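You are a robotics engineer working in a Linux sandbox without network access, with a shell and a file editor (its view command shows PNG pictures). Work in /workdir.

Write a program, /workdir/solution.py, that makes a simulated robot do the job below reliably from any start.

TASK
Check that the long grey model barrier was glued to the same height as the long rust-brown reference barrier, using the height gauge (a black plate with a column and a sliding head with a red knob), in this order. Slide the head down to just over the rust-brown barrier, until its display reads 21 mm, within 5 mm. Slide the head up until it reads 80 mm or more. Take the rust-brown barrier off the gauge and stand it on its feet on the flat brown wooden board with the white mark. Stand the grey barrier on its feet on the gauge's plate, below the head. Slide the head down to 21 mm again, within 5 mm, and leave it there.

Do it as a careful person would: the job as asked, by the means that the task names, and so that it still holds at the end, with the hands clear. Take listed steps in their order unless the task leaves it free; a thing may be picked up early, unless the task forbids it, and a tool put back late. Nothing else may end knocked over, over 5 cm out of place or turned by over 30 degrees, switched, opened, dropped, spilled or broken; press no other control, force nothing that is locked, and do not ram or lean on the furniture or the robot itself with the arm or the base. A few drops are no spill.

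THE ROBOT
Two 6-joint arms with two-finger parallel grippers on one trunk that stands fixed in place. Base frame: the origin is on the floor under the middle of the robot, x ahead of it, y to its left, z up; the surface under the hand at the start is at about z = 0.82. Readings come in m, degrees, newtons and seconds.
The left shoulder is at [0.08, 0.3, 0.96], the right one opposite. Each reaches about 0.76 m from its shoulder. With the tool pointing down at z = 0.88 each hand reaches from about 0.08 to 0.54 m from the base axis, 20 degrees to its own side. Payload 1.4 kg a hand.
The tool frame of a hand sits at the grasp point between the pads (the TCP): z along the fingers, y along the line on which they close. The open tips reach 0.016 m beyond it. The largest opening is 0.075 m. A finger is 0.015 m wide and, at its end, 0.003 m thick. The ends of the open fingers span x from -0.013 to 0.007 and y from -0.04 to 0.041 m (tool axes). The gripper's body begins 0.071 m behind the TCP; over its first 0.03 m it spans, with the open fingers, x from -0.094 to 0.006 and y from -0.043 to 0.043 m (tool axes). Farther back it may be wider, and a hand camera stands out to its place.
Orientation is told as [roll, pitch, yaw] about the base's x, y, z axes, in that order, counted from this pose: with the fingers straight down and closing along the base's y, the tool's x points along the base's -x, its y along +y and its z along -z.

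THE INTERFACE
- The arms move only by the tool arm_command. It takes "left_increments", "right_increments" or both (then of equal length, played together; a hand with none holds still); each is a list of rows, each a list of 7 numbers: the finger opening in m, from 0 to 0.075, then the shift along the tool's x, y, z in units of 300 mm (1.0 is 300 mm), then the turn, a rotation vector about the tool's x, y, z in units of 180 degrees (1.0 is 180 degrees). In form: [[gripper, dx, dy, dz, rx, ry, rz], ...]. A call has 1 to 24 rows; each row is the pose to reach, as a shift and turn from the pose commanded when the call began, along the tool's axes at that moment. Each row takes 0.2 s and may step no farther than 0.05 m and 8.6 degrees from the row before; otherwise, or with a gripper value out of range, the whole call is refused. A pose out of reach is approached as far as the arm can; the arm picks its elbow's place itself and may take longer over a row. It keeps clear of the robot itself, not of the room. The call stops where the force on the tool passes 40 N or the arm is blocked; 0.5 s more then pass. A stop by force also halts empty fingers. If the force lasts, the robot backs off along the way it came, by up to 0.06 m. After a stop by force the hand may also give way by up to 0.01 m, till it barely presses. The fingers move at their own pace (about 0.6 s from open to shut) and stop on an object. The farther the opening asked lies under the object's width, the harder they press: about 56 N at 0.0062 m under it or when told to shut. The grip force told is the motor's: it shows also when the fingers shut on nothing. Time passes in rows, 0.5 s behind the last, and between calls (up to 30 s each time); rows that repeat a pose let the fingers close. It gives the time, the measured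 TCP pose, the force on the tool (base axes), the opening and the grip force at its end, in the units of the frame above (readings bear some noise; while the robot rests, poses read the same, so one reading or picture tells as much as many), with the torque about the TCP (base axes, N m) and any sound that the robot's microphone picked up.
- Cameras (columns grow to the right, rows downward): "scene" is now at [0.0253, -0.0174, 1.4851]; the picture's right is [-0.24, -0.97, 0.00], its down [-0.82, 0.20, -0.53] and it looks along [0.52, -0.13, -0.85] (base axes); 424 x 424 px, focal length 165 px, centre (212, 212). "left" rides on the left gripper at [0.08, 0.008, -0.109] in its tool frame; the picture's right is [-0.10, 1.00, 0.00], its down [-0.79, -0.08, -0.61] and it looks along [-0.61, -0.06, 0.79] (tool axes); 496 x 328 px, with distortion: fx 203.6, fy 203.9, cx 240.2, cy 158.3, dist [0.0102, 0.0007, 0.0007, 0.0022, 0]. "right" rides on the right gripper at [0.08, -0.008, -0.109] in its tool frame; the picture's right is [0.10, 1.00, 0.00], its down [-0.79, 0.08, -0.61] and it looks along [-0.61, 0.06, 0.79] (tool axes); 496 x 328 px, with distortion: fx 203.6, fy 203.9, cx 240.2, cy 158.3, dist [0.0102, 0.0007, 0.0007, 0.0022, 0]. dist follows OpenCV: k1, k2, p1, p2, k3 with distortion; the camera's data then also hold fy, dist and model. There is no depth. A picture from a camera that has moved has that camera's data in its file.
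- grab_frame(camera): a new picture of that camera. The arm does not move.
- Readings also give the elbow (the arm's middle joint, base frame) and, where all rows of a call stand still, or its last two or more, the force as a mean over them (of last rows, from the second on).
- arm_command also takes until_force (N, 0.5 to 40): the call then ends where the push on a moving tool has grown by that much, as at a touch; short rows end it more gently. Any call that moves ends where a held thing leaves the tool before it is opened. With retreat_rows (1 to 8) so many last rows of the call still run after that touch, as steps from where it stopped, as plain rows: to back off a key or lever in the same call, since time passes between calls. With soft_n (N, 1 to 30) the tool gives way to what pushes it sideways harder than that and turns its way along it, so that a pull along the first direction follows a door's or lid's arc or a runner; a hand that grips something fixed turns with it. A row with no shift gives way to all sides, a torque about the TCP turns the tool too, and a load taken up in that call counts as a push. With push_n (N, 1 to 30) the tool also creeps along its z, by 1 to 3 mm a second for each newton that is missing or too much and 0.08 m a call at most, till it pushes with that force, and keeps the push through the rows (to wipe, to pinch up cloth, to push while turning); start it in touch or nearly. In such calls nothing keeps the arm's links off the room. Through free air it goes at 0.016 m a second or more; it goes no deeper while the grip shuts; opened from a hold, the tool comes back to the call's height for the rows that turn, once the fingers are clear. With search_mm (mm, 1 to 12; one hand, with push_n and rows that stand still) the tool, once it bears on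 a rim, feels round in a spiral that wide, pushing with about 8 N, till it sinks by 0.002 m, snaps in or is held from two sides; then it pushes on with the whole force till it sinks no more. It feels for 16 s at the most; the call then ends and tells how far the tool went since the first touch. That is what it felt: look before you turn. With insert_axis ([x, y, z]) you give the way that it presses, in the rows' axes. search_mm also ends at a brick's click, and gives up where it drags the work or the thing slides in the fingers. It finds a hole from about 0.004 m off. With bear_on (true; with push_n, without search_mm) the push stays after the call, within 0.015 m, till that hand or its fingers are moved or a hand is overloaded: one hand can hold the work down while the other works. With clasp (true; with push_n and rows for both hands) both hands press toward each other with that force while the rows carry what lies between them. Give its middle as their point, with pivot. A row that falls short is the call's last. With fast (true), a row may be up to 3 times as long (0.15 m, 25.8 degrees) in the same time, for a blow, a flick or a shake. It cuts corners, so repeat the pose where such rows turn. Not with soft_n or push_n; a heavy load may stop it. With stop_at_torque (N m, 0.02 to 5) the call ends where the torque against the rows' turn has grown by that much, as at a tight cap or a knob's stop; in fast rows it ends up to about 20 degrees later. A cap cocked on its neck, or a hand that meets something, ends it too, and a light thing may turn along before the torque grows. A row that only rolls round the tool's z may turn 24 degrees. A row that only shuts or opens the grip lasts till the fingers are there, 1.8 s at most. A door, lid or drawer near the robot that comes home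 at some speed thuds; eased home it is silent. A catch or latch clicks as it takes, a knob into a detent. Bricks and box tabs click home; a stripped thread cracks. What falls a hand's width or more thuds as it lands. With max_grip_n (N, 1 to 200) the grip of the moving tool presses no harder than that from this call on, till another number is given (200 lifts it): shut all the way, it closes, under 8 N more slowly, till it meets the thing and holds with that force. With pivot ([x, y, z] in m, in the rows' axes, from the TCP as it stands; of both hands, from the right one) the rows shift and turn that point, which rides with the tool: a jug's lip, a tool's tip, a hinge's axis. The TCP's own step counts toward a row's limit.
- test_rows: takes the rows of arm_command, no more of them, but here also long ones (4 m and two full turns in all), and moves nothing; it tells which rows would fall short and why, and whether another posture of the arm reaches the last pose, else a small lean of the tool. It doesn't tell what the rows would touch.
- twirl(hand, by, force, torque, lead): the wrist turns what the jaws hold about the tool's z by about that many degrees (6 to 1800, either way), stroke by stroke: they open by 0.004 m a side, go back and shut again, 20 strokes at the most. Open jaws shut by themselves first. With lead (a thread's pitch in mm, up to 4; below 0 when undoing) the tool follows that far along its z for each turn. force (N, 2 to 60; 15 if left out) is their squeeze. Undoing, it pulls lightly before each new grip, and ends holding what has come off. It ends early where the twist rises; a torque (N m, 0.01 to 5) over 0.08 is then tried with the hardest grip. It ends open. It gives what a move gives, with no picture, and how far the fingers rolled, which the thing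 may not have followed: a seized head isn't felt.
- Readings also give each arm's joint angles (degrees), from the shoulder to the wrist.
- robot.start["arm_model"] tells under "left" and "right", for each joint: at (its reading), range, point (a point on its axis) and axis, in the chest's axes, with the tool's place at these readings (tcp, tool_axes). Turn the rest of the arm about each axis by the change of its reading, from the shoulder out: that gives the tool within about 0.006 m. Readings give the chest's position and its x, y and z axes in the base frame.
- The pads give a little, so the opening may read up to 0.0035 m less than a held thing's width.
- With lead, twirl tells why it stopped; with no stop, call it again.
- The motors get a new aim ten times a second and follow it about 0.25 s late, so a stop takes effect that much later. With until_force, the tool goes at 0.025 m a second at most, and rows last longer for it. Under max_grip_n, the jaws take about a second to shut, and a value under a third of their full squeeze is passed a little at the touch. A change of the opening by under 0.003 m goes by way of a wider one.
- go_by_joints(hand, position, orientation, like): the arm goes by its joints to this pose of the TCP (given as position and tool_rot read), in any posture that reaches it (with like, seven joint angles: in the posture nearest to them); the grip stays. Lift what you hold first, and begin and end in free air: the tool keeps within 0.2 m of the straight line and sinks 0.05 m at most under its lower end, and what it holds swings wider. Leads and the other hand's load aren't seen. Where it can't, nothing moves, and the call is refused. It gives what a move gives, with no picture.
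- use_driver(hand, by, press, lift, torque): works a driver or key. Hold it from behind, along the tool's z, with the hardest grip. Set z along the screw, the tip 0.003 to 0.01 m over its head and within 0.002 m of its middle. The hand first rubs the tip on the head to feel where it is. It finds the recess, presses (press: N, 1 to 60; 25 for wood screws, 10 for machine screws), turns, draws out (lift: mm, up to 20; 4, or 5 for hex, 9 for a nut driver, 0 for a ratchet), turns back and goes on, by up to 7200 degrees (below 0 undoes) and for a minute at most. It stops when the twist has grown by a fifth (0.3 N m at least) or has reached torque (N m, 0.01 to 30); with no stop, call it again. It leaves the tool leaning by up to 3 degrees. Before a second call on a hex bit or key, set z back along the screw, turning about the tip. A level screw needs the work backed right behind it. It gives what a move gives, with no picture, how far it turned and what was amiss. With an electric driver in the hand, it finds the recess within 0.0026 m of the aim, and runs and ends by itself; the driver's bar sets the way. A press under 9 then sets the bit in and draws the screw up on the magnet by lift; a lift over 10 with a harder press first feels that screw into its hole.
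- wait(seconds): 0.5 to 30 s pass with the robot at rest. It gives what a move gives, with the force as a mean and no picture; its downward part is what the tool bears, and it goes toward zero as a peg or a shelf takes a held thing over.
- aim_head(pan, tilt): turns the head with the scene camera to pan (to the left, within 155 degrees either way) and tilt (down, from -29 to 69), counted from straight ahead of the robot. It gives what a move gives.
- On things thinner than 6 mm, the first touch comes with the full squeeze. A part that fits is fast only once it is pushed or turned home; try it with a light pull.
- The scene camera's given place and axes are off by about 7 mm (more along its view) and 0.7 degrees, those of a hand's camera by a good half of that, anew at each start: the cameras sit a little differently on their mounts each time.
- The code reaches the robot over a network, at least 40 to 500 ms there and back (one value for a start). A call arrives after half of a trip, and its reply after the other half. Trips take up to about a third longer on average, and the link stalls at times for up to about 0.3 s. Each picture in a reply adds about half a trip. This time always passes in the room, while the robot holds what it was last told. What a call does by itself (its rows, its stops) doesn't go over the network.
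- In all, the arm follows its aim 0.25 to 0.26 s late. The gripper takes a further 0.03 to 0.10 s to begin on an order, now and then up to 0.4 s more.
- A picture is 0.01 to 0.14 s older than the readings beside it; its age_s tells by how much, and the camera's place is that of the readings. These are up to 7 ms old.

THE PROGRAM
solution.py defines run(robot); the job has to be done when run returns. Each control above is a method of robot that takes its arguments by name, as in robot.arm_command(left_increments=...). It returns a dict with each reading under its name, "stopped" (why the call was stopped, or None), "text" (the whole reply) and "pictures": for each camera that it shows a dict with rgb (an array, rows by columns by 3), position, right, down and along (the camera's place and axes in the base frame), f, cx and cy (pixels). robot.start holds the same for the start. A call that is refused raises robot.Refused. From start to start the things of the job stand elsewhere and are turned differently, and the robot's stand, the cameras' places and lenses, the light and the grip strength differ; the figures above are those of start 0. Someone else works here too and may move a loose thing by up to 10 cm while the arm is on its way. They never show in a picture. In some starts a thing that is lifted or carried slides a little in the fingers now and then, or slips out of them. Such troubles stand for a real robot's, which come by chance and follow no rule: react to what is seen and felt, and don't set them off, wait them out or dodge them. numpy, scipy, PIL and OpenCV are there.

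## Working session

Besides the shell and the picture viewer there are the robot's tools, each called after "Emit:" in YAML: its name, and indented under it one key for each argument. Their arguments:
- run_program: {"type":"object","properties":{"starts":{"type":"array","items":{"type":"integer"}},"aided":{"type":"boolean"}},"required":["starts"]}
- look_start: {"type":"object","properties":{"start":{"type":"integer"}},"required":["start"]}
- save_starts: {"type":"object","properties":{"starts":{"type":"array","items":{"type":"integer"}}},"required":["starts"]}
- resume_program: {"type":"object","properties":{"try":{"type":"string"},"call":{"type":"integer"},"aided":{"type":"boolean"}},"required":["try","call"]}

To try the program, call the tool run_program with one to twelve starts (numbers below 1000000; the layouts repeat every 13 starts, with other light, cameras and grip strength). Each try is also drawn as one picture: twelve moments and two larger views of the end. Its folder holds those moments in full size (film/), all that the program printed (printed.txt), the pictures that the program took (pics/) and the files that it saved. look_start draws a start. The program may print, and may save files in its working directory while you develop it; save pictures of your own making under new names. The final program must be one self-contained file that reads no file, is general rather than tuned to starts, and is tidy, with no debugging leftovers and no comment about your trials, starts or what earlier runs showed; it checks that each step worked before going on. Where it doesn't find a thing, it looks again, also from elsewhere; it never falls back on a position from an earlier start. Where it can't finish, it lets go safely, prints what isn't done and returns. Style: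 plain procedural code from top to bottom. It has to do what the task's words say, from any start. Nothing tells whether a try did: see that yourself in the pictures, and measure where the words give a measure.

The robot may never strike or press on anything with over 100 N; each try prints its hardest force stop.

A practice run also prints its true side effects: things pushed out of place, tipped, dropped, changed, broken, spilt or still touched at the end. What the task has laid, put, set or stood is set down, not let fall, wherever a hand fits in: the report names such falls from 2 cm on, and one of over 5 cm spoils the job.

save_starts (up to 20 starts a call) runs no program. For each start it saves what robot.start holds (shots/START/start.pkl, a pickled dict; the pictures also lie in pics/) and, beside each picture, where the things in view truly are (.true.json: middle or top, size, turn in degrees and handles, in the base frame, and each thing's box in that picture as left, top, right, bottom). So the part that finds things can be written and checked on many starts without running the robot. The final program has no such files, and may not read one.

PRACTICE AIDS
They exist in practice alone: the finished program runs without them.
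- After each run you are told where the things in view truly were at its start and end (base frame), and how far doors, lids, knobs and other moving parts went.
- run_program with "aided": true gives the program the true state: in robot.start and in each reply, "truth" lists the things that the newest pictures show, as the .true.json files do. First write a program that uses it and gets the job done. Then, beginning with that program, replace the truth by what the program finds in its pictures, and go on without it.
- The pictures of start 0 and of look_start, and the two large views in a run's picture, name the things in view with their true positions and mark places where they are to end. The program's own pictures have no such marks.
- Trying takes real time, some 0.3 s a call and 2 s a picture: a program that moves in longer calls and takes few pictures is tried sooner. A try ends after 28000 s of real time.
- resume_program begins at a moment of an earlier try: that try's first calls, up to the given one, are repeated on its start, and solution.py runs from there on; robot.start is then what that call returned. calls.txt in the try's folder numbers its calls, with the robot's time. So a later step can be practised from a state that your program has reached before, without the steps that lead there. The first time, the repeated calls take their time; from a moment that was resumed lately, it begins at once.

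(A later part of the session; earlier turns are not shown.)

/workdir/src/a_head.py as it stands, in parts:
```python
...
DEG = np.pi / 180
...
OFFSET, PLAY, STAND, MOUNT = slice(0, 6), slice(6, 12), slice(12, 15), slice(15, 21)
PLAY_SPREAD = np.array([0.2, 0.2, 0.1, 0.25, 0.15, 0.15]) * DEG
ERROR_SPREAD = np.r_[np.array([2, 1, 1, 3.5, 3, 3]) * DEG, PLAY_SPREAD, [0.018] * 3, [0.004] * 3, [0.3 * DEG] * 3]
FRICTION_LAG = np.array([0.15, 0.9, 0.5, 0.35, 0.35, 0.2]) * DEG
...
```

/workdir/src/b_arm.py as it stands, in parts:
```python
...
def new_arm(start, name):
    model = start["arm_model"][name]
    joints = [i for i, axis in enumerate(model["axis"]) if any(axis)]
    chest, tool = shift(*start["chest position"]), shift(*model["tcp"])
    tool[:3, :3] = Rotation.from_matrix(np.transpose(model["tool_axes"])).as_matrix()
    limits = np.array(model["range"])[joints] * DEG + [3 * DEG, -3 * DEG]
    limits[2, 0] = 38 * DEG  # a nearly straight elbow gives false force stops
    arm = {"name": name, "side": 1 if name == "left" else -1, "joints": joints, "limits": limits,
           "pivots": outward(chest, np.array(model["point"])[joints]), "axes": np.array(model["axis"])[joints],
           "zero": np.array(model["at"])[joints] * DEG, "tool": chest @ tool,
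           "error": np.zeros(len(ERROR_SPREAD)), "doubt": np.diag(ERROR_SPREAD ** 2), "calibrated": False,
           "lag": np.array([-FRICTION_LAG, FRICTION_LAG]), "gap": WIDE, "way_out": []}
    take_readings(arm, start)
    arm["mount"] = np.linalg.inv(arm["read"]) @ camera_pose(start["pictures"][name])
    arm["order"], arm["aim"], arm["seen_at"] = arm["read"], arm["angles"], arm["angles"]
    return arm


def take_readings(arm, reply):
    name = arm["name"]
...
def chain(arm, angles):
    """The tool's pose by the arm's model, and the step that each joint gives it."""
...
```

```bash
    """Back out the way the hand came and park it clear of the work, looking at it."""
    while arm["way_out"]:
        move(job, arm, arm["way_out"].pop())
    arm["gap"] = WIDE
    park = lookout(job, arm, 0.17, 0.22, 0.15, 25)
    if np.linalg.norm(between(pinch_pose(arm), park)[:3]) > 0.03:
        move(job, arm, park, pace=0.035)


def calibrate(job, arm):
    """Learn the arm's errors by looking at the plate from several sides."""
    views = []
    for place in (0.17, 0.22, 0.15, 25), (0.06, 0.15, 0.13, 30), (0.13, 0.03, 0.14, 30), \
            (0.2, 0.06, 0.14, 20), (0.1, 0.2, 0.1, 15), (0.16, 0.12, 0.1, 15):
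        move(job, arm, lookout(job, arm, *place), pace=0.035)
        views.append(look(job, arm))
        if sum(view["located"] for view in views) >= 4 and find_fingertips(arm, views):
            arm["calibrated"] = True
            return look(job, arm)
    raise Trouble(f"the {arm['name']} hand's camera does not find the plate")


def slide_to(job, arm, goal, within):
    """With the knob in hand, slide the head in shrinking steps until the display shows the goal."""
    for _ in range(14):
        left = goal - read_display(job, look(job, arm))
        if abs(left) < within:
            relax(job, arm)
            return
        step = np.clip(0.75 * left, -0.025, 0.025)
        move(job, arm, shift(0, 0, step) @ pinch_pose(arm, arm["aim"]), pace=0.005, free=False)
    raise Trouble(f"the head stays at {job['reading'] * 1000:.1f} mm")


def slide_head(job, goals):
    arm = job["arms"][1]
    grip = choose_knob_grip(job, arm)
    arm["gap"] = KNOB_GAP
    near = shift(0, -0.012, 0) @ grip @ shift(0, 0, -0.035)
    go_in(job, arm, [head_pose(job, 0.07) @ shift(-0.04, -0.08, 0.01) @ near, head_pose(job) @ near])
    read_display(job, look(job, arm))
    settle(job, arm, head_pose(job) @ shift(0, -0.005, 0) @ grip @ shift(0, 0, -0.008), 0.003)
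    look(job, arm)
    settle(job, arm, head_pose(job) @ grip, 0.0015)
    set_gap(job, arm, 0)
    if not 0.012 < arm["width"] < 0.023:
        raise Trouble("the fingers missed the knob")
    for goal, within in goals:
        slide_to(job, arm, goal, within)
    set_gap(job, arm, KNOB_GAP)
    arm["way_out"].pop()
    move(job, arm, head_pose(job) @ near)
    read_display(job, look(job, arm))
    withdraw(job, arm)


def move_barrier(job, colour, goal, slack):
    arm, grip = choose_rail_grip(job, colour, goal, slack)
    pick = rail_grip(arm, job[colour], grip)
    arm["gap"] = 0.03
    high = BENCH_Z + PLATE_TOP + 0.045

    def over(aim, height, back=0.0, aside=0.0):
        return shift(*job["gauge"][:3, :3] @ (-back, arm["side"] * aside, height - aim[2, 3])) @ aim

    def back_of(aim):
        return max(0, inward(job["gauge"], aim[:3, 3])[0] + 0.085)

    go_in(job, arm, [over(pick, high + 0.02, back_of(pick) + 0.02, 0.08), over(pick, high, back_of(pick))])
    views = [look(job, arm)]
    find_barrier(job, views + job["views"], colour)
    pick = rail_grip(arm, job[colour], grip)
    arm["gap"] = RAIL_GAP
    settle(job, arm, shift(0, 0, 0.022) @ pick, 0.002)
    views.append(look(job, arm))
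    find_barrier(job, views, colour)
    pick = rail_grip(arm, job[colour], grip)
    settle(job, arm, shift(0, 0, 0.005) @ pick, 0.002)
    look(job, arm)
    settle(job, arm, pick)
    look(job, arm)
    set_gap(job, arm, 0.007)
    set_gap(job, arm, 0)
    look(job, arm)
    place = rail_grip(arm, goal, grip)
    carry = pick[2, 3] - job[colour][2, 3] + BENCH_Z + PLATE_TOP + 0.01
    move(job, arm, over(pick, carry), pace=0.008)
    look(job, arm)
    move(job, arm, over(place, carry), pace=0.015)
    look(job, arm)
    settle(job, arm, shift(0, 0, 0.005) @ place, 0.0015)
    look(job, arm)
    move(job, arm, shift(0, 0, -0.001) @ place, pace=0.004, free=False)
    look(job, arm)
    set_gap(job, arm, 0.007)
    set_gap(job, arm, RAIL_GAP)
    move(job, arm, shift(0, 0, 0.022) @ place, pace=0.008)
    views = [look(job, arm)]
    arm["way_out"] = [over(place, high + 0.02, back_of(place) + 0.02, 0.08)]
    arm["gap"] = 0.03
    move(job, arm, over(place, high, back_of(place)))
    views.append(look(job, arm))
    withdraw(job, arm)
    views.append(look(job, arm))
    find_barrier(job, views, colour)


def run(robot):
    job = {"robot": robot, "arms": [new_arm(robot.start, name) for name in ("left", "right")]}
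    views = [find_gauge(job)]
    for arm in job["arms"]:
        views.append(calibrate(job, arm))
        withdraw(job, arm)
        look(job, arm)
    job["views"] = views[1:]
    find_board(job, views)
    find_barrier(job, views[1:], "rust")
    find_barrier(job, views[1:], "grey")
    slide_head(job, [(LOW_READING + 0.0005, 0.001), (HIGH_READING, 0.003)])
    move_barrier(job, "rust", job["board"] @ shift(0, 0, BOARD_TOP), 10 * DEG)
    move_barrier(job, "grey", job["gauge"] @ shift(PROBE_X, 0, PLATE_TOP), 2.5 * DEG)
    slide_head(job, [(LOW_READING + 0.0005, 0.001)])
    for arm in job["arms"]:
        look(job, arm)
    take_view(job, "scene")
E
cat > harness.py <<'E'
import sys,pickle,time,traceback;sys.path.insert(0,'/workdir')
import numpy as np, main as M
np.set_printoptions(precision=1,suppress=True,linewidth=200)
NAMES={'rust':'rusty model barrier','grey':'grey model barrier','board':'diorama base board','gauge':'height gauge','head':'height gauge head'}
S={'T':{},'calls':[],'views':[],'job':None,'t':0}
def tpose(t): return M.shift(t['centre'][0],t['centre'][1],t['foot_top_z'][0])@M.turn(0,0,np.radians(t['yaw']+90))
def terr(job,k):
    T=S['T']
    if NAMES[k] not in T or k not in job or job[k] is None: return 'no truth'
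    a=M.facing_robot(np.linalg.inv(job['gauge'])@job[k]);b=M.facing_robot(np.linalg.inv(tpose(T[NAMES['gauge']]))@tpose(T[NAMES[k]]))
    d=M.between(b,a);return f"err {d[:3]*1000} {np.degrees(d[5]):.1f} x{job[k][0,0]:.0f} tilt{T[NAMES[k]]['tilt']}"
def log(*a): print(f"[{len(S['calls'])} {S['t']:.0f}s]",*a,file=S['f'],flush=True)
class Rob:
    def __init__(s,r): s.r=r;s.start=r.start;s.Refused=r.Refused;s.tr(r.start)
    def tr(s,o):
        for t in o.get('truth') or []:
            old=S['T'].get(t['name'])
            if old and t['name'] in NAMES.values() and 'yaw' in t and (old['centre'],old['yaw'],old['tilt'])!=(t['centre'],t['yaw'],t['tilt']): log('   TRUE',t['name'],t['centre'],t['yaw'],'tilt',t['tilt'],t['foot_top_z'])
            S['T'][t['name']]=t
    def __getattr__(s,n):
        def f(**k):
            o=getattr(s.r,n)(**k);S['calls'].append((n,k,o));S['t']=o.get('t',S['t']);s.tr(o)
            if o['stopped']: log('STOPPED',o['stopped'])
            for l in o['text'].split('\n'):
                if not l.startswith(('t:','left_','right_','chest','head pan','taken','left joints allow','right joints allow')): log('TEXT',l[:300])
            return o
        return f
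def wrap(name,after):
    if not hasattr(M,name): return
    fn=getattr(M,name)
    def g(*a,**k):
        t=time.process_time()
        if isinstance(a[0],dict) and 'robot' in a[0]: S['job']=a[0]
        try: r=fn(*a,**k)
        except M.Trouble as e:
            log(name,'TROUBLE',e);raise
        m=after(r,*a,**k)
        if m: log(name,m,'cpu%.1f'%(time.process_time()-t) if time.process_time()-t>.5 else '')
        return r
    setattr(M,name,g)
_look=M.look
def look(job,arm,*a,**k):
    b=M.pinch_pose(arm);v=_look(job,arm,*a,**k);p=M.pinch_pose(arm)
    v['call']=len(S['calls']);S['views'].append(dict(call=len(S['calls']),cam=arm['name'],pose=v['pose'],clear=v['clear']>.5,T=dict(S['T']),job={k:x for k,x in job.items() if k in('gauge','reading','board','rust','grey')},arm=dict(arm)))
    log('look',arm['name'][0],v.get('located'),[int(x) for x in v.get('fit',())],'at',M.inward(job['gauge'],p[:3,3])*1000,'d',(p-b)[:3,3]*1000);return v
M.look=look
def mv(r,job,arm,aim,*a,**k):
    d=M.between(aim,M.pinch_pose(arm));return f"{arm['name'][0]} err {d[:3]*1000} rot {np.degrees(d[3:])} F {S['calls'][-1][2][arm['name']+'_ft_force']} dq {np.degrees(arm['angles']-arm['aim'])}"
wrap('move',mv)
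wrap('set_gap',lambda r,job,arm,g,*a,**k:f"{g} -> {arm['width']} {S['calls'][-1][2][arm['name']+'_grip_force']}N")
wrap('find_gauge',lambda r,job:f"{job['gauge'][:3,3]*1000} {np.degrees(M.heading(job['gauge'])):.1f} {job['reading']:.4f} true {S['T'].get('height gauge',{}).get('centre')}")
wrap('calibrate',lambda r,job,arm:f"off {np.degrees(arm['error'][:6])} stand {arm['error'][12:15]*1000} mount {arm['error'][15:18]*1000} {np.degrees(arm['error'][18:21])}")
wrap('find_board',lambda r,job,*a,**k:f"{r} {terr(job,'board')}")
wrap('find_barrier',lambda r,job,v,c,*a,**k:f"{c} {r} {terr(job,c)}")
wrap('read_display',lambda r,job,*a,**k:f"{r*1000:.1f} true {S['T'].get(NAMES['head'],{}).get('now')}")
wrap('choose_rail_grip',lambda r,*a,**k:f"{r[0]['name']} { {k:round(float(v),3) for k,v in r[1].items() if np.isscalar(v)} }")
wrap('choose_knob_grip',lambda r,*a,**k:f"z {r[:3,2]*10}")
def run(robot,fn=None):
    S['f']=open('dev.txt','w');t=time.process_time()
    try: (fn or M.run)(Rob(robot))
    except Exception: log(traceback.format_exc());print(traceback.format_exc()[-400:])
    log('cpu',time.process_time()-t)
    pickle.dump(dict(start=robot.start,calls=S['calls'],views=S['views']),open('log.pkl','wb'))
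E
cat > build.sh <<'E'
cat /workdir/src/[a-z]_*.py > /workdir/main.py
E
sh build.sh; cat > solution.py <<'E'
import sys;sys.path.insert(0,'/workdir')
from harness import run
E
cp solution.py dev_solution.py
cat > t_scene.py <<'E'
import main as M,pickle,json,numpy as np,time,glob
import harness as H
for f in sorted(glob.glob('shots/*/start.pkl')):
    st=pickle.load(open(f,'rb'));H.S['T']=T={t['name']:t for t in json.load(open(f[:-9]+'pics/000_scene.true.json'))['things']}
    import sys;H.S['f']=sys.stdout
    class R:
        def aim_head(s,**k):pass
        def grab_frame(s,camera):return st
    job={'robot':R(),'arms':[M.new_arm(st,n) for n in('left','right')]}
    v=M.find_gauge(job);M.find_board(job,[v])
    for k in('gauge','board','rust','grey'):job[k]=M.facing_robot(H.tpose(T[H.NAMES[k]]))
    job['reading']=.086
    if len(sys.argv)>1:
      M.choose_knob_grip(job,job['arms'][1]);M.choose_rail_grip(job,'rust',job['board']@M.shift(0,0,.009),10*M.DEG);M.choose_rail_grip(job,'grey',job['gauge']@M.shift(-.018,0,.025),2.5*M.DEG)
E
python3 t_scene.py 1 | sed 's/np.float..//g; s/\[0 0s\]//; s/\(\.[0-9][0-9][0-9]\)[0-9]*/\1/g; s/choose_//' | tr -d "'" | paste - - - - -
```

```text
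 find_gauge [657. -67. 820.] 2.1 0.059 true [0.63, -0.07, 0.915] 	 find_board ((0.708), (0.873)) err [-6.3  5.   0. ] -2.1 x1 tilt0 	 knob_grip z [ 7.4  2.6 -6.2] 	 rail_grip left {lean: 0.524, along: 0.016, height: 0.005, cost: 7.266} 	 rail_grip right {lean: 0.524, along: -0.016, height: 0.005, cost: 6.662} 
 find_gauge [523.5 -36.5 820. ] 0.0 0.055 true [0.53, -0.02, 0.915] 	 find_board ((0.745), (0.875)) err [ 2.7 -0.7  0. ] -0.4 x1 tilt0 	 knob_grip z [ 7.4  2.6 -6.2] 	 rail_grip left {lean: 0.419, along: 0.0, height: 0.005, cost: 3.344} 	 rail_grip left {lean: 0.209, along: 0.04, height: 0.005, cost: 4.62} 
 find_gauge [585.5  20.  820. ] 0.3 0.057 true [0.58, 0.03, 0.915] 	 find_board ((0.767), (0.873)) err [-0.8  1.1  0. ] -0.0 x1 tilt0 	 knob_grip z [ 7.4  2.6 -6.2] 	 rail_grip left {lean: 0.419, along: 0.0, height: 0.005, cost: 3.396} 	 rail_grip left {lean: 0.314, along: 0.024, height: 0.005, cost: 3.84} 
 find_gauge [579.5 -23.  820. ] 0.3 0.054 true [0.58, -0.02, 0.915] 	 find_board ((0.736), (0.869)) err [0.9 2.3 0. ] -1.3 x1 tilt0 	 knob_grip z [ 7.4  2.6 -6.2] 	 rail_grip left {lean: 0.419, along: 0.0, height: 0.005, cost: 2.796} 	 rail_grip left {lean: 0.524, along: 0.016, height: 0.005, cost: 3.96} 
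 find_gauge [524.  25. 820.] -0.7 0.060 true [0.53, 0.03, 0.915] 	 find_board ((0.760), (0.882)) err [ 0.7 -4.2  0. ] 0.1 x1 tilt0 	 knob_grip z [ 7.4  2.6 -6.2] 	 rail_grip left {lean: 0.419, along: 0.0, height: 0.005, cost: 3.059} 	 rail_grip left {lean: 0.209, along: 0.032, height: 0.005, cost: 4.02} 
 find_gauge [582. -28. 820.] 0.7 0.056 true [0.58, -0.02, 0.915] 	 find_board ((0.725), (0.874)) err [0.3 1.1 0. ] -1.1 x1 tilt0 	 knob_grip z [ 7.4  2.6 -6.2] 	 rail_grip left {lean: 0.419, along: 0.0, height: 0.005, cost: 3.794} 	 rail_grip left {lean: 0.524, along: 0.016, height: 0.005, cost: 3.96} 
 find_gauge [566. -20. 820.] 0.3 0.058 true [0.58, -0.02, 0.915] 	 find_board ((0.782), (0.863)) err [ 0.4 -1.9  0. ] 0.6 x1 tilt0 	 knob_grip z [ 7.4  2.6 -6.2] 	 rail_grip left {lean: 0.419, along: 0.0, height: 0.005, cost: 2.7} 	 rail_grip left {lean: 0.524, along: 0.016, height: 0.005, cost: 3.96} 
 find_gauge [572.5 -20.  820. ] -0.7 0.053 true [0.58, -0.02, 0.915] 	 find_board ((0.745), (0.869)) err [ 4.2 -3.4  0. ] 1.1 x1 tilt0 	 knob_grip z [ 7.4  2.6 -6.2] 	 rail_grip left {lean: 0.419, along: 0.0, height: 0.005, cost: 2.7} 	 rail_grip left {lean: 0.524, along: 0.016, height: 0.01, cost: 5.46} 
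 find_gauge [581.5 -75.  820. ] -0.3 0.059 true [0.58, -0.07, 0.915] 	 find_board ((0.707), (0.875)) err [-2.8  1.5  0. ] 0.3 x1 tilt0 	 knob_grip z [ 7.4  2.6 -6.2] 	 rail_grip left {lean: 0.524, along: 0.008, height: 0.005, cost: 4.183} 	 rail_grip right {lean: 0.524, along: -0.024, height: 0.01, cost: 5.94} 
 find_gauge [577.5 -77.  820. ] -0.7 0.058 true [0.58, -0.07, 0.915] 	 find_board ((0.685), (0.839)) err [-2.1 -2.7  0. ] 1.0 x1 tilt0 	 knob_grip z [ 7.4  2.6 -6.2] 	 rail_grip left {lean: 0.524, along: 0.0, height: 0.005, cost: 3.637} 	 rail_grip right {lean: 0.524, along: -0.016, height: 0.005, cost: 3.96} 
 find_gauge [565.5 -20.  820. ] -0.7 0.057 true [0.58, -0.02, 0.915] 	 find_board ((0.750), (0.854)) err [ 4.  -3.4  0. ] -0.6 x1 tilt0 	 knob_grip z [ 7.4  2.6 -6.2] 	 rail_grip right {lean: 0.419, along: -0.032, height: 0.005, cost: 8.278} 	 rail_grip left {lean: 0.524, along: 0.016, height: 0.005, cost: 3.96} 
 find_gauge [594.5 -77.  820. ] 0.3 0.062 true [0.58, -0.07, 0.915] 	 find_board ((0.733), (0.877)) err [-4.8  1.1  0. ] 1.3 x1 tilt0 	 knob_grip z [ 7.4  2.6 -6.2] 	 rail_grip left {lean: 0.524, along: 0.008, height: 0.005, cost: 4.342} 	 rail_grip right {lean: 0.524, along: -0.016, height: 0.005, cost: 3.96} 
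 find_gauge [559.  -14.5 820. ] 0.7 0.055 true [0.58, -0.02, 0.915] 	 find_board ((0.773), (0.849)) err [4.6 1.8 0. ] -0.7 x1 tilt0 	 knob_grip z [ 7.4  2.6 -6.2] 	 rail_grip left {lean: 0.419, along: 0.0, height: 0.005, cost: 3.316} 	 rail_grip left {lean: 0.524, along: 0.016, height: 0.005, cost: 3.96} 
```

```bash
cd /workdir; python3 - <<'E'
p='src/b_arm.py';s=open(p).read()
s=s.replace('''"doubt": np.diag(ERROR_SPREAD ** 2), "calibrated"''','''"calibrated"''')
s=s.replace('''arm["angles"], arm["angles"]
    return arm''','''arm["angles"], arm["angles"]
    tie = np.eye(len(ERROR_SPREAD))  # the offsets turn the hand far more than they shift it
    tie[STAND, OFFSET] = -chain(arm, arm["angles"])[1][:3]
    arm["doubt"] = tie @ np.diag(ERROR_SPREAD ** 2) @ tie.T
    return arm''')
open(p,'w').write(s)
p='src/a_head.py';s=open(p).read()
s=s.replace("[0.018] * 3, [0.004] * 3, [0.3 * DEG] * 3]","[0.016, 0.012, 0.007],\n                     [0.004] * 3, [0.3 * DEG] * 3]")
open(p,'w').write(s)
E
sh build.sh
```

```text
(no output)
```

Emit:
run_program:
  starts: [3]
  aided: true

```text
start 3: the program ran to its end; ended at 275 s after 171 calls; force stops 0; side effects: none; picture: runs/007_start3/film.png
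truly, at the start (base frame, m): height gauge head middle [0.607, -0.024, 0.943], slid to 0.0588 (shut 0.0, open 0.095); rusty model barrier middle [0.562, 0.0, 0.854], turned -90.0 degrees; diorama base board middle [0.401, 0.051, 0.824], turned 90.0 degrees; grey model barrier middle [0.495, 0.025, 0.829], turned -91.0 degrees; height gauge plate top [0.562, -0.02, 0.845], turned -90.0 degrees; sanding block middle [0.68, 0.26, 0.835], turned 0.0 degrees; ruler middle [0.63, 0.48, 0.821], turned -90.0 degrees; height gauge middle [0.58, -0.02, 0.915], turned -90.0 degrees; glued barrier rail middle [0.74, -0.341, 0.836], turned -106.0 degrees; cutting mat middle [0.765, -0.4, 0.821], turned -90.0 degrees; top drawer middle [0.518, 0.44, 0.537], slid to 0.0 (shut 0.0, open 0.315); barrier rail middle [0.822, -0.325, 0.825], turned -89.0 degrees; offcut tin middle [0.84, 0.265, 0.84], turned -90.0 degrees
truly, at the end (base frame, m): height gauge head middle [0.607, -0.024, 0.906], slid to 0.0219 (shut 0.0, open 0.095); rusty model barrier middle [0.403, 0.051, 0.838], turned -89.0 degrees; diorama base board middle [0.401, 0.051, 0.824], turned 90.0 degrees; grey model barrier middle [0.561, -0.02, 0.854], turned -90.0 degrees; height gauge plate top [0.562, -0.02, 0.845], turned -90.0 degrees; sanding block middle [0.68, 0.26, 0.835], turned 0.0 degrees; height gauge middle [0.58, -0.02, 0.915], turned -90.0 degrees; glued barrier rail middle [0.74, -0.341, 0.836], turned -106.0 degrees; glued barrier post middle [0.766, -0.274, 0.832], turned -106.0 degrees; ruler middle [0.63, 0.48, 0.821], turned -90.0 degrees; cutting mat middle [0.765, -0.4, 0.821], turned -90.0 degrees; barrier rail middle [0.822, -0.325, 0.825], turned -89.0 degrees
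truly, parts that move: height gauge head slides from 0 (shut) to 95 (open) mm: 58.8 at the start, 21.6 to 84.8 on the way, 21.9 at the end; top drawer slides from 0 (shut) to 315 (open) mm: 0 at the start, 0 to 0 on the way, 0 at the end
```

```bash
cd /workdir; d=$(ls -d runs/* | tail -1); wc $d/dev.txt; sed 's/  */ /g; s/ dq .*//' $d/dev.txt | head -150
```

```text
  212  3805 18834 runs/007_start3/dev.txt
[2 1s] find_gauge [565.5 -17. 820. ] -0.0 0.0586 true [0.58, -0.02, 0.915] 
[3 6s] move l err [-0.6 -0.1 1.1] rot [-0.1 0. 0.3] F [2.7, 0.6, -0.8]
[4 6s] look l True [105, 116] at [-196.1 232.6 142.7] d [-25.4 12.7 -8.3]
[5 9s] move l err [ 0.4 2. -1.4] rot [ 0.1 -0.2 -0.1] F [-7.6, 2.5, -3.1]
[6 9s] look l True [158, 175] at [-59.5 154.3 132.6] d [0.1 2.4 4. ]
[7 13s] move l err [-0.1 -0.5 -0.9] rot [ 0.3 0.4 -0.1] F [-4.0, 4.2, -3.1]
[8 13s] look l True [160, 168] at [-138.3 26.8 138.9] d [-8.2 -2.7 -0.2]
[9 15s] move l err [-1.2 -0.9 -1. ] rot [-0. 0.3 0.2] F [4.2, -4.4, 0.8]
[10 15s] look l True [90, 111] at [-200.1 60.1 139.3] d [1.1 0.9 0.3]
[11 15s] look l True [108, 126] at [-194.7 61.4 136.9] d [-0.3 0.1 0.1]
[11 15s] calibrate off [ 0.2 -0.7 0.8 5. -0. 4.1] stand [ 2.2 8.6 -2.9] mount [ 7. -0.1 -7. ] [-0.3 0.2 -0. ] cpu0.9
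[12 18s] move l err [ 0.2 -0.7 2.6] rot [-0. -0.8 0.2] F [2.1, -1.7, -1.2]
[13 18s] look l True [152, 159] at [-169.6 219.3 155. ] d [0.2 0.1 2.4]
[14 23s] move r err [-0.5 0. 0.9] rot [-0.1 -0.2 -0.4] F [0.1, -1.0, -1.9]
[15 23s] look r True [114, 123] at [-189.1 -225.3 151. ] d [-18.6 -5.3 0.2]
[16 26s] move r err [-2.5 -1.7 -0.9] rot [-0. 0.2 0. ] F [-11.4, 0.0, -3.8]
[17 26s] look r True [173, 173] at [ -60.3 -151.6 129.3] d [2.2 0. 0.2]
[18 30s] move r err [ 0.8 0.1 -3.3] rot [-0.5 0.4 0.1] F [-4.6, -3.9, -2.1]
[19 30s] look r True [169, 171] at [-130.4 -25.3 135. ] d [-1.2 4.6 -1.6]
[20 32s] move r err [-1.3 -1.3 -2.2] rot [-0.1 0.5 0.1] F [2.5, 1.3, 0.6]
[21 32s] look r True [95, 98] at [-200.6 -61.8 137.7] d [ 0.7 -0.5 -0.1]
[22 36s] move r err [-0.1 -0.1 -0.8] rot [-0.2 0.1 0. ] F [-3.9, 0.1, -0.8]
[23 36s] look r False [43, 126] at [ -99.8 -200.3 99.9] d [ 0.3 -0.2 0.7]
[24 36s] look r False [56, 137] at [-100.2 -202.5 99. ] d [ 0. -0. 0.]
[24 36s] calibrate off [ 0.9 0.4 0.5 0.4 3.1 -1. ] stand [-13.9 1.5 5.8] mount [ 2.7 2.3 -3.2] [ 0.1 -0.1 -0.1] cpu1.0
[25 39s] move r err [0.9 0.7 1.7] rot [ 0.2 -0.3 0.2] F [3.2, 0.5, 1.5]
[26 39s] look r True [151, 160] at [-170.2 -218.3 151.5] d [-1.1 1. -0.2]
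[26 39s] find_board (np.float32(0.7700285), np.float64(0.8457297706746176)) err [-2.1 1.1 0. ] 1.0 x1 tilt0 
[26 39s] find_barrier rust [(np.float64(0.92), 0.5), (np.float64(0.81), 0.5)] err [-3. -1.5 0. ] 0.0 x1 tilt0 cpu2.1
[26 39s] find_barrier grey [(np.float64(0.86), 0.4), (np.float64(0.66), 0.4)] err [-1. -2.5 0. ] -0.4 x1 tilt0 cpu2.0
[26 39s] choose_knob_grip z [ 7.4 2.6 -6.2] 
[28 51s] move r err [-1.5 1.2 -4.7] rot [-0. 0.4 0.1] F [-0.3, -0.4, 0.9]
[29 54s] move r err [-0.4 -0.4 -0.1] rot [ 0.1 0.2 -0.2] F [-5.7, -2.2, -0.9]
[30 54s] look r True [99, 104] at [ 2. -62.1 151.1] d [-4.9 4.3 4.5]
[30 54s] read_display 60.2 true 0.0588 
[31 56s] move r err [ 0.5 -0.2 1. ] rot [ 0.1 -0. -0. ] F [-5.4, -2.3, 0.3]
[32 56s] look r True [83, 88] at [ 31.8 -53.9 129. ] d [ 4. -1.7 -3.5]
[33 58s] move r err [ 0.4 0.2 -0.2] rot [ 0. -0.2 0.2] F [-6.2, -2.5, -1.3]
[34 60s] set_gap 0 -> 0.0162 58.2N 
[35 60s] look r True [110, 114] at [ 34. -44.9 124.6] d [ 0.8 -0. -0.5]
[35 60s] read_display 58.5 true 0.0597 
[36 63s] move r err [ 0.2 -1.3 3.3] rot [-0.1 0.3 -0.1] F [-2.4, -1.3, 2.8]
[37 63s] look r True [96, 101] at [ 34.5 -44.8 104.3] d [0.3 1.4 0. ]
[37 63s] read_display 38.7 true 0.0397 
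[38 65s] move r err [-1. 0.5 3.1] rot [0.1 0.1 0. ] F [-2.2, -0.2, 3.3]
[39 65s] look r True [80, 85] at [ 34.6 -44.6 91.6] d [ 1.4 -1.6 0.4]
[39 65s] read_display 26.0 true 0.0269 
[40 67s] move r err [-0.4 -0.4 4.1] rot [-0. 0.2 -0. ] F [-2.8, -2.0, 2.1]
[41 67s] look r True [68, 73] at [ 34.7 -44.5 88.4] d [-0.4 1. -0.8]
[41 67s] read_display 23.0 true 0.0238 
[42 68s] move r err [-1. -0.3 2.8] rot [-0. 0.4 0.1] F [-2.9, -0.8, 2.7]
[43 68s] look r True [68, 72] at [ 34.8 -44.7 86.5] d [ 0.6 -0.3 0.5]
[43 68s] read_display 21.1 true 0.022 
[45 70s] look r True [62, 67] at [ 34.9 -44.5 86.3] d [-0.3 0.1 -1.6]
[45 70s] read_display 20.9 true 0.0216 
[46 73s] move r err [ 0.6 -0.1 -10.3] rot [-0.2 0.5 -0.1] F [1.9, 1.5, 0.0]
[47 73s] look r True [74, 79] at [ 35.1 -44.4 98.6] d [ 0. 0.3 -1. ]
[47 73s] read_display 33.3 true 0.0343 
[48 76s] move r err [ 0.7 0.2 -11.1] rot [-0.2 0.7 -0.1] F [3.4, 0.6, -0.6]
[49 76s] look r True [97, 101] at [ 35.3 -44.6 122.8] d [ 0.1 -0.6 0. ]
[49 76s] read_display 57.7 true 0.0585 
[50 79s] move r err [ 0.9 0.4 -11.6] rot [-0.3 0.5 -0.2] F [3.2, 1.4, -6.6]
[51 79s] look r True [125, 128] at [ 35.4 -44.5 143.1] d [-0. -0.1 -0.4]
[51 79s] read_display 78.0 true 0.079 
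[52 81s] move r err [ 1.8 -1.2 -12.3] rot [-0.3 0.7 -0.3] F [3.0, 2.2, -4.1]
[53 81s] look r True [123, 126] at [ 35.6 -45. 148.2] d [-0.7 1.1 -0.3]
[53 81s] read_display 83.4 true 0.0843 
[55 83s] set_gap 0.045 -> 0.0454 0.0N 
[56 85s] move r err [ 1.2 -0.3 1.2] rot [-0.1 0.2 -0. ] F [3.7, 2.7, -0.1]
[57 85s] look r True [120, 124] at [ 4.3 -63.5 178.2] d [-4.2 2.8 5.5]
[57 85s] read_display 87.1 true 0.0844 
[58 88s] move r err [ 0.2 0.6 -0.1] rot [-0.1 -0.2 0.1] F [5.4, 0.4, 0.0]
[60 95s] move r err [-1.7 0.1 0.1] rot [ 0. 0.2 -0.2] F [2.8, -1.4, 1.0]
[60 95s] choose_rail_grip left {'lean': 0.419, 'along': 0.0, 'height': 0.005, 'cost': 2.7} 
[62 104s] move l err [-1.4 -0.2 -4.1] rot [-0. 0.4 -0.4] F [1.9, 0.5, 0.2]
[63 106s] move l err [ 1.1 -0.9 5. ] rot [ 0. -0.5 0.2] F [-5.4, 2.5, -0.2]
[64 106s] look l True [70, 108] at [-81.6 16.7 77.3] d [ 2.2 -0.9 2.3]
[64 106s] find_barrier rust [(np.float64(0.91), 0.51), (np.float64(0.82), 0.51)] err [-3. -1.5 0. ] -0.3 x1 tilt0 cpu2.0
[65 112s] move l err [ 0.3 0.1 -0.1] rot [ 0. -0.4 -0.1] F [-5.4, 2.4, 0.1]
[66 112s] look l True [77, 77] at [-28.4 18.8 57.2] d [-0.2 0.1 -4. ]
[66 112s] find_barrier rust [(np.float64(0.68), 0.37), (np.float64(0.61), 0.37)] err [-1.5 0. 0. ] 0.0 x1 tilt0 cpu1.9
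[67 116s] move l err [-0.2 0.7 -2.5] rot [ 0.1 0.6 -0.1] F [8.5, -3.9, 0.1]
[68 117s] move l err [-1.5 0.2 -4.1] rot [-0. 0.4 0.1] F [2.7, -1.4, -1.1]
[69 118s] move l err [-0.8 0.1 -0.6] rot [-0. 0.1 -0.1] F [-2.7, 0.5, -0.5]
[70 118s] look l True [75, 75] at [-27. 20.7 42.4] d [ 0.8 0.5 -1.3]
[71 120s] move l err [ 0.2 -0.1 -1.2] rot [0. 0.1 0. ] F [1.3, 0.1, 0.7]
[72 121s] move l err [-2.2 -0.1 -1.4] rot [ 0.2 0.5 -0.1] F [5.9, -2.1, 0.5]
[73 122s] move l err [ 4.8 -1.1 4.2] rot [-0.5 -1.2 0. ] F [-3.3, 1.5, -0.6]
[74 124s] move l err [-2. 0.5 -2.1] rot [0.1 0.6 0. ] F [2.0, 0.0, 0.2]
[75 125s] move l err [0.9 0.6 1.5] rot [-0.1 -0.2 0. ] F [-1.1, 0.4, -2.1]
[76 125s] look l True [74, 74] at [-26.3 20.7 40.4] d [-0.2 0.1 -0.5]
[77 126s] set_gap 0.007 -> 0.0068 0.1N 
[78 128s] TRUE rusty model barrier [0.563, 0.0, 0.855] -90.0 tilt 2 [0.845, 0.865]
[78 128s] set_gap 0 -> 0.0022 57.9N 
[79 128s] look l True [83, 83] at [-24.5 20.2 42.3] d [0.9 0.4 0.6]
[80 129s] TRUE rusty model barrier [0.561, 0.0, 0.861] -90.0 tilt 2 [0.851, 0.871]
[80 129s] move l err [-1.1 -1.2 -1.2] rot [-0.1 0. -0.2] F [4.8, -1.7, -0.4]
[81 129s] look l True [87, 87] at [-27.2 19.9 48. ] d [ 0.9 1.1 -0.1]
[82 134s] TRUE rusty model barrier [0.403, 0.054, 0.864] -89.0 tilt 2 [0.854, 0.875]
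[82 134s] move l err [0.4 2.1 0. ] rot [0.2 0.3 0.3] F [6.5, -0.9, -1.6]
[83 134s] look l True [108, 108] at [-186.4 73.1 51.7] d [ 1.8 -1. 2.3]
[84 137s] TRUE rusty model barrier [0.401, 0.053, 0.84] -89.0 tilt 3 [0.83, 0.851]
[84 137s] move l err [-0.2 0.3 -1.7] rot [-0. 0.2 -0. ] F [-0.3, 2.1, 2.5]
[85 138s] TRUE rusty model barrier [0.403, 0.052, 0.843] -89.0 tilt 3 [0.833, 0.854]
[85 138s] move l err [ 2.6 -0.5 2.1] rot [-0. -0.3 0. ] F [1.4, 0.4, -2.5]
[86 140s] TRUE rusty model barrier [0.401, 0.053, 0.841] -89.0 tilt 3 [0.831, 0.851]
[86 140s] move l err [ 0.1 0. -0.4] rot [-0.1 -0.3 -0. ] F [3.2, -0.5, 0.2]
[87 140s] look l True [96, 96] at [-188.5 72.3 28.7] d [0.1 0.4 0.7]
[88 142s] TRUE rusty model barrier [0.402, 0.051, 0.839] -89.0 tilt 3 [0.829, 0.849]
[88 142s] move l err [ 1.4 -0.1 3. ] rot [-0.2 -0.1 0.1] F [-2.4, 1.3, 2.8]
[89 142s] look l True [95, 95] at [-186.9 71.3 26.1] d [ 0.3 -0.6 0.8]
[90 143s] TRUE rusty model barrier [0.403, 0.051, 0.838] -89.0 tilt 0 [0.829, 0.848]
[90 143s] set_gap 0.007 -> 0.0065 0.0N 
[91 144s] set_gap 0.018 -> 0.0176 0.0N 
[92 146s] move l err [ 0. -1.2 0. ] rot [ 0.1 -0.2 -0.3] F [2.6, -0.1, -1.9]
[93 146s] look l True [104, 104] at [-189. 71. 44.5] d [-0.4 0.3 -0.9]
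[94 148s] move l err [ 0.3 -0.2 0.2] rot [-0.1 0.2 0.2] F [-0.2, 0.0, -2.2]
[95 148s] look l True [134, 134] at [-188.6 70.6 70. ] d [-0.2 -1.1 -0.1]
[96 151s] move l err [ 2.2 -1.3 2. ] rot [-0.1 -0.8 0. ] F [3.3, -1.9, -0.3]
[98 159s] move l err [-2.1 0.7 -0.7] rot [0.1 0.7 0.1] F [1.7, -1.2, -0.5]
[99 159s] look l True [149, 185] at [-174.8 221.7 148.7] d [-2.7 1. -0.6]
[99 159s] find_barrier rust [(np.float64(0.79), 0.26), (np.float64(0.65), 0.26)] err [-1.5 0. 0. ] 0.0 x1 tilt0 cpu2.2
[99 159s] choose_rail_grip left {'lean': 0.419, 'along': 0.016, 'height': 0.005, 'cost': 3.83} 
[101 170s] move l err [-0.3 1.7 -1. ] rot [ 0.3 0.1 -0.4] F [3.4, 0.2, 0.0]
[102 172s] move l err [0.3 0.4 0.5] rot [-0.2 0.1 0.4] F [-2.7, 0.9, 0.7]
[103 172s] look l True [52, 93] at [-90.7 58.8 71.4] d [ 2.1 -0.2 0.8]
[103 172s] find_barrier grey [(np.float64(0.85), 0.38), (np.float64(0.56), 0.38)] err [-1. -1. 0.] 0.3 x1 tilt0 cpu2.0
[104 177s] move l err [-2.5 -0.6 -1.4] rot [ 0.1 0.4 -0.1] F [0.1, 0.2, 1.2]
[105 178s] move l err [1.6 0.3 2.8] rot [-0.1 -0.3 -0.1] F [-4.6, 1.1, -1.0]
[106 180s] move l err [ 1.4 -1.4 -0.7] rot [-0.2 -0.4 -0.2] F [-0.8, -0.3, 2.7]
[107 181s] move l err [ 0.3 0.1 -0.2] rot [0. 0.1 0.1] F [1.7, -1.0, -1.3]
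[108 181s] look l True [59, 97] at [-94.1 59.1 34.9] d [-1.1 -1. -1.2]
[108 181s] find_barrier grey [(np.float64(0.85), 0.33), (np.float64(0.51), 0.33)] err [-0.5 -1. 0. ] -0.0 x1 tilt0 cpu2.1
[109 185s] move l err [-3.2 0.5 -3.3] rot [ 0.2 0.5 -0. ] F [-1.6, 0.8, 2.1]
[110 187s] move l err [-0.6 0.4 -1.6] rot [-0. -0.1 0.1] F [1.7, -0.7, 0.3]
[111 187s] look l True [60, 89] at [-93.6 59.9 16.8] d [-0.3 -0.6 -1. ]
[112 188s] move l err [-2.1 -0.1 -1. ] rot [ 0.2 0.3 -0.4] F [-2.6, 0.5, 0.4]
[113 190s] move l err [0.1 1.1 1. ] rot [0.1 0.1 0.1] F [1.1, -0.7, -2.0]
[114 191s] move l err [ 0.5 -0.8 -0.8] rot [-0. -0.2 -0.1] F [-0.3, 0.1, 0.9]
[115 192s] move l err [-1.6 0.9 0.2] rot [0.2 0.4 0. ] F [2.4, -1.6, -1.9]
[116 194s] move l err [-0.9 0.6 -0.6] rot [0.2 0.2 0. ] F [-3.9, 1.1, -0.1]
[117 194s] look l True [56, 87] at [-92.5 61.3 14.6] d [1.1 0.5 0.9]
[118 195s] set_gap 0.007 -> 0.0061 0.1N 
[119 196s] TRUE grey model barrier [0.496, 0.025, 0.83] -91.0 tilt 1 [0.82, 0.839]
[119 196s] set_gap 0 -> 0.0022 57.8N 
[120 196s] look l True [60, 92] at [-92.3 61.3 14.5] d [ 0.5 -0. 0.7]
[121 199s] TRUE grey model barrier [0.496, 0.025, 0.86] -91.0 tilt 2 [0.85, 0.87]
[121 199s] move l err [ 1.2 -0.3 -2.2] rot [-0.1 -0.1 0.1] F [0.1, 0.2, -2.4]
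[122 199s] look l True [62, 105] at [-92.4 60.3 45.8] d [-0.9 0.5 -1.4]
[123 202s] TRUE grey model barrier [0.565, -0.015, 0.866] -90.0 tilt 2 [0.856, 0.876]
```

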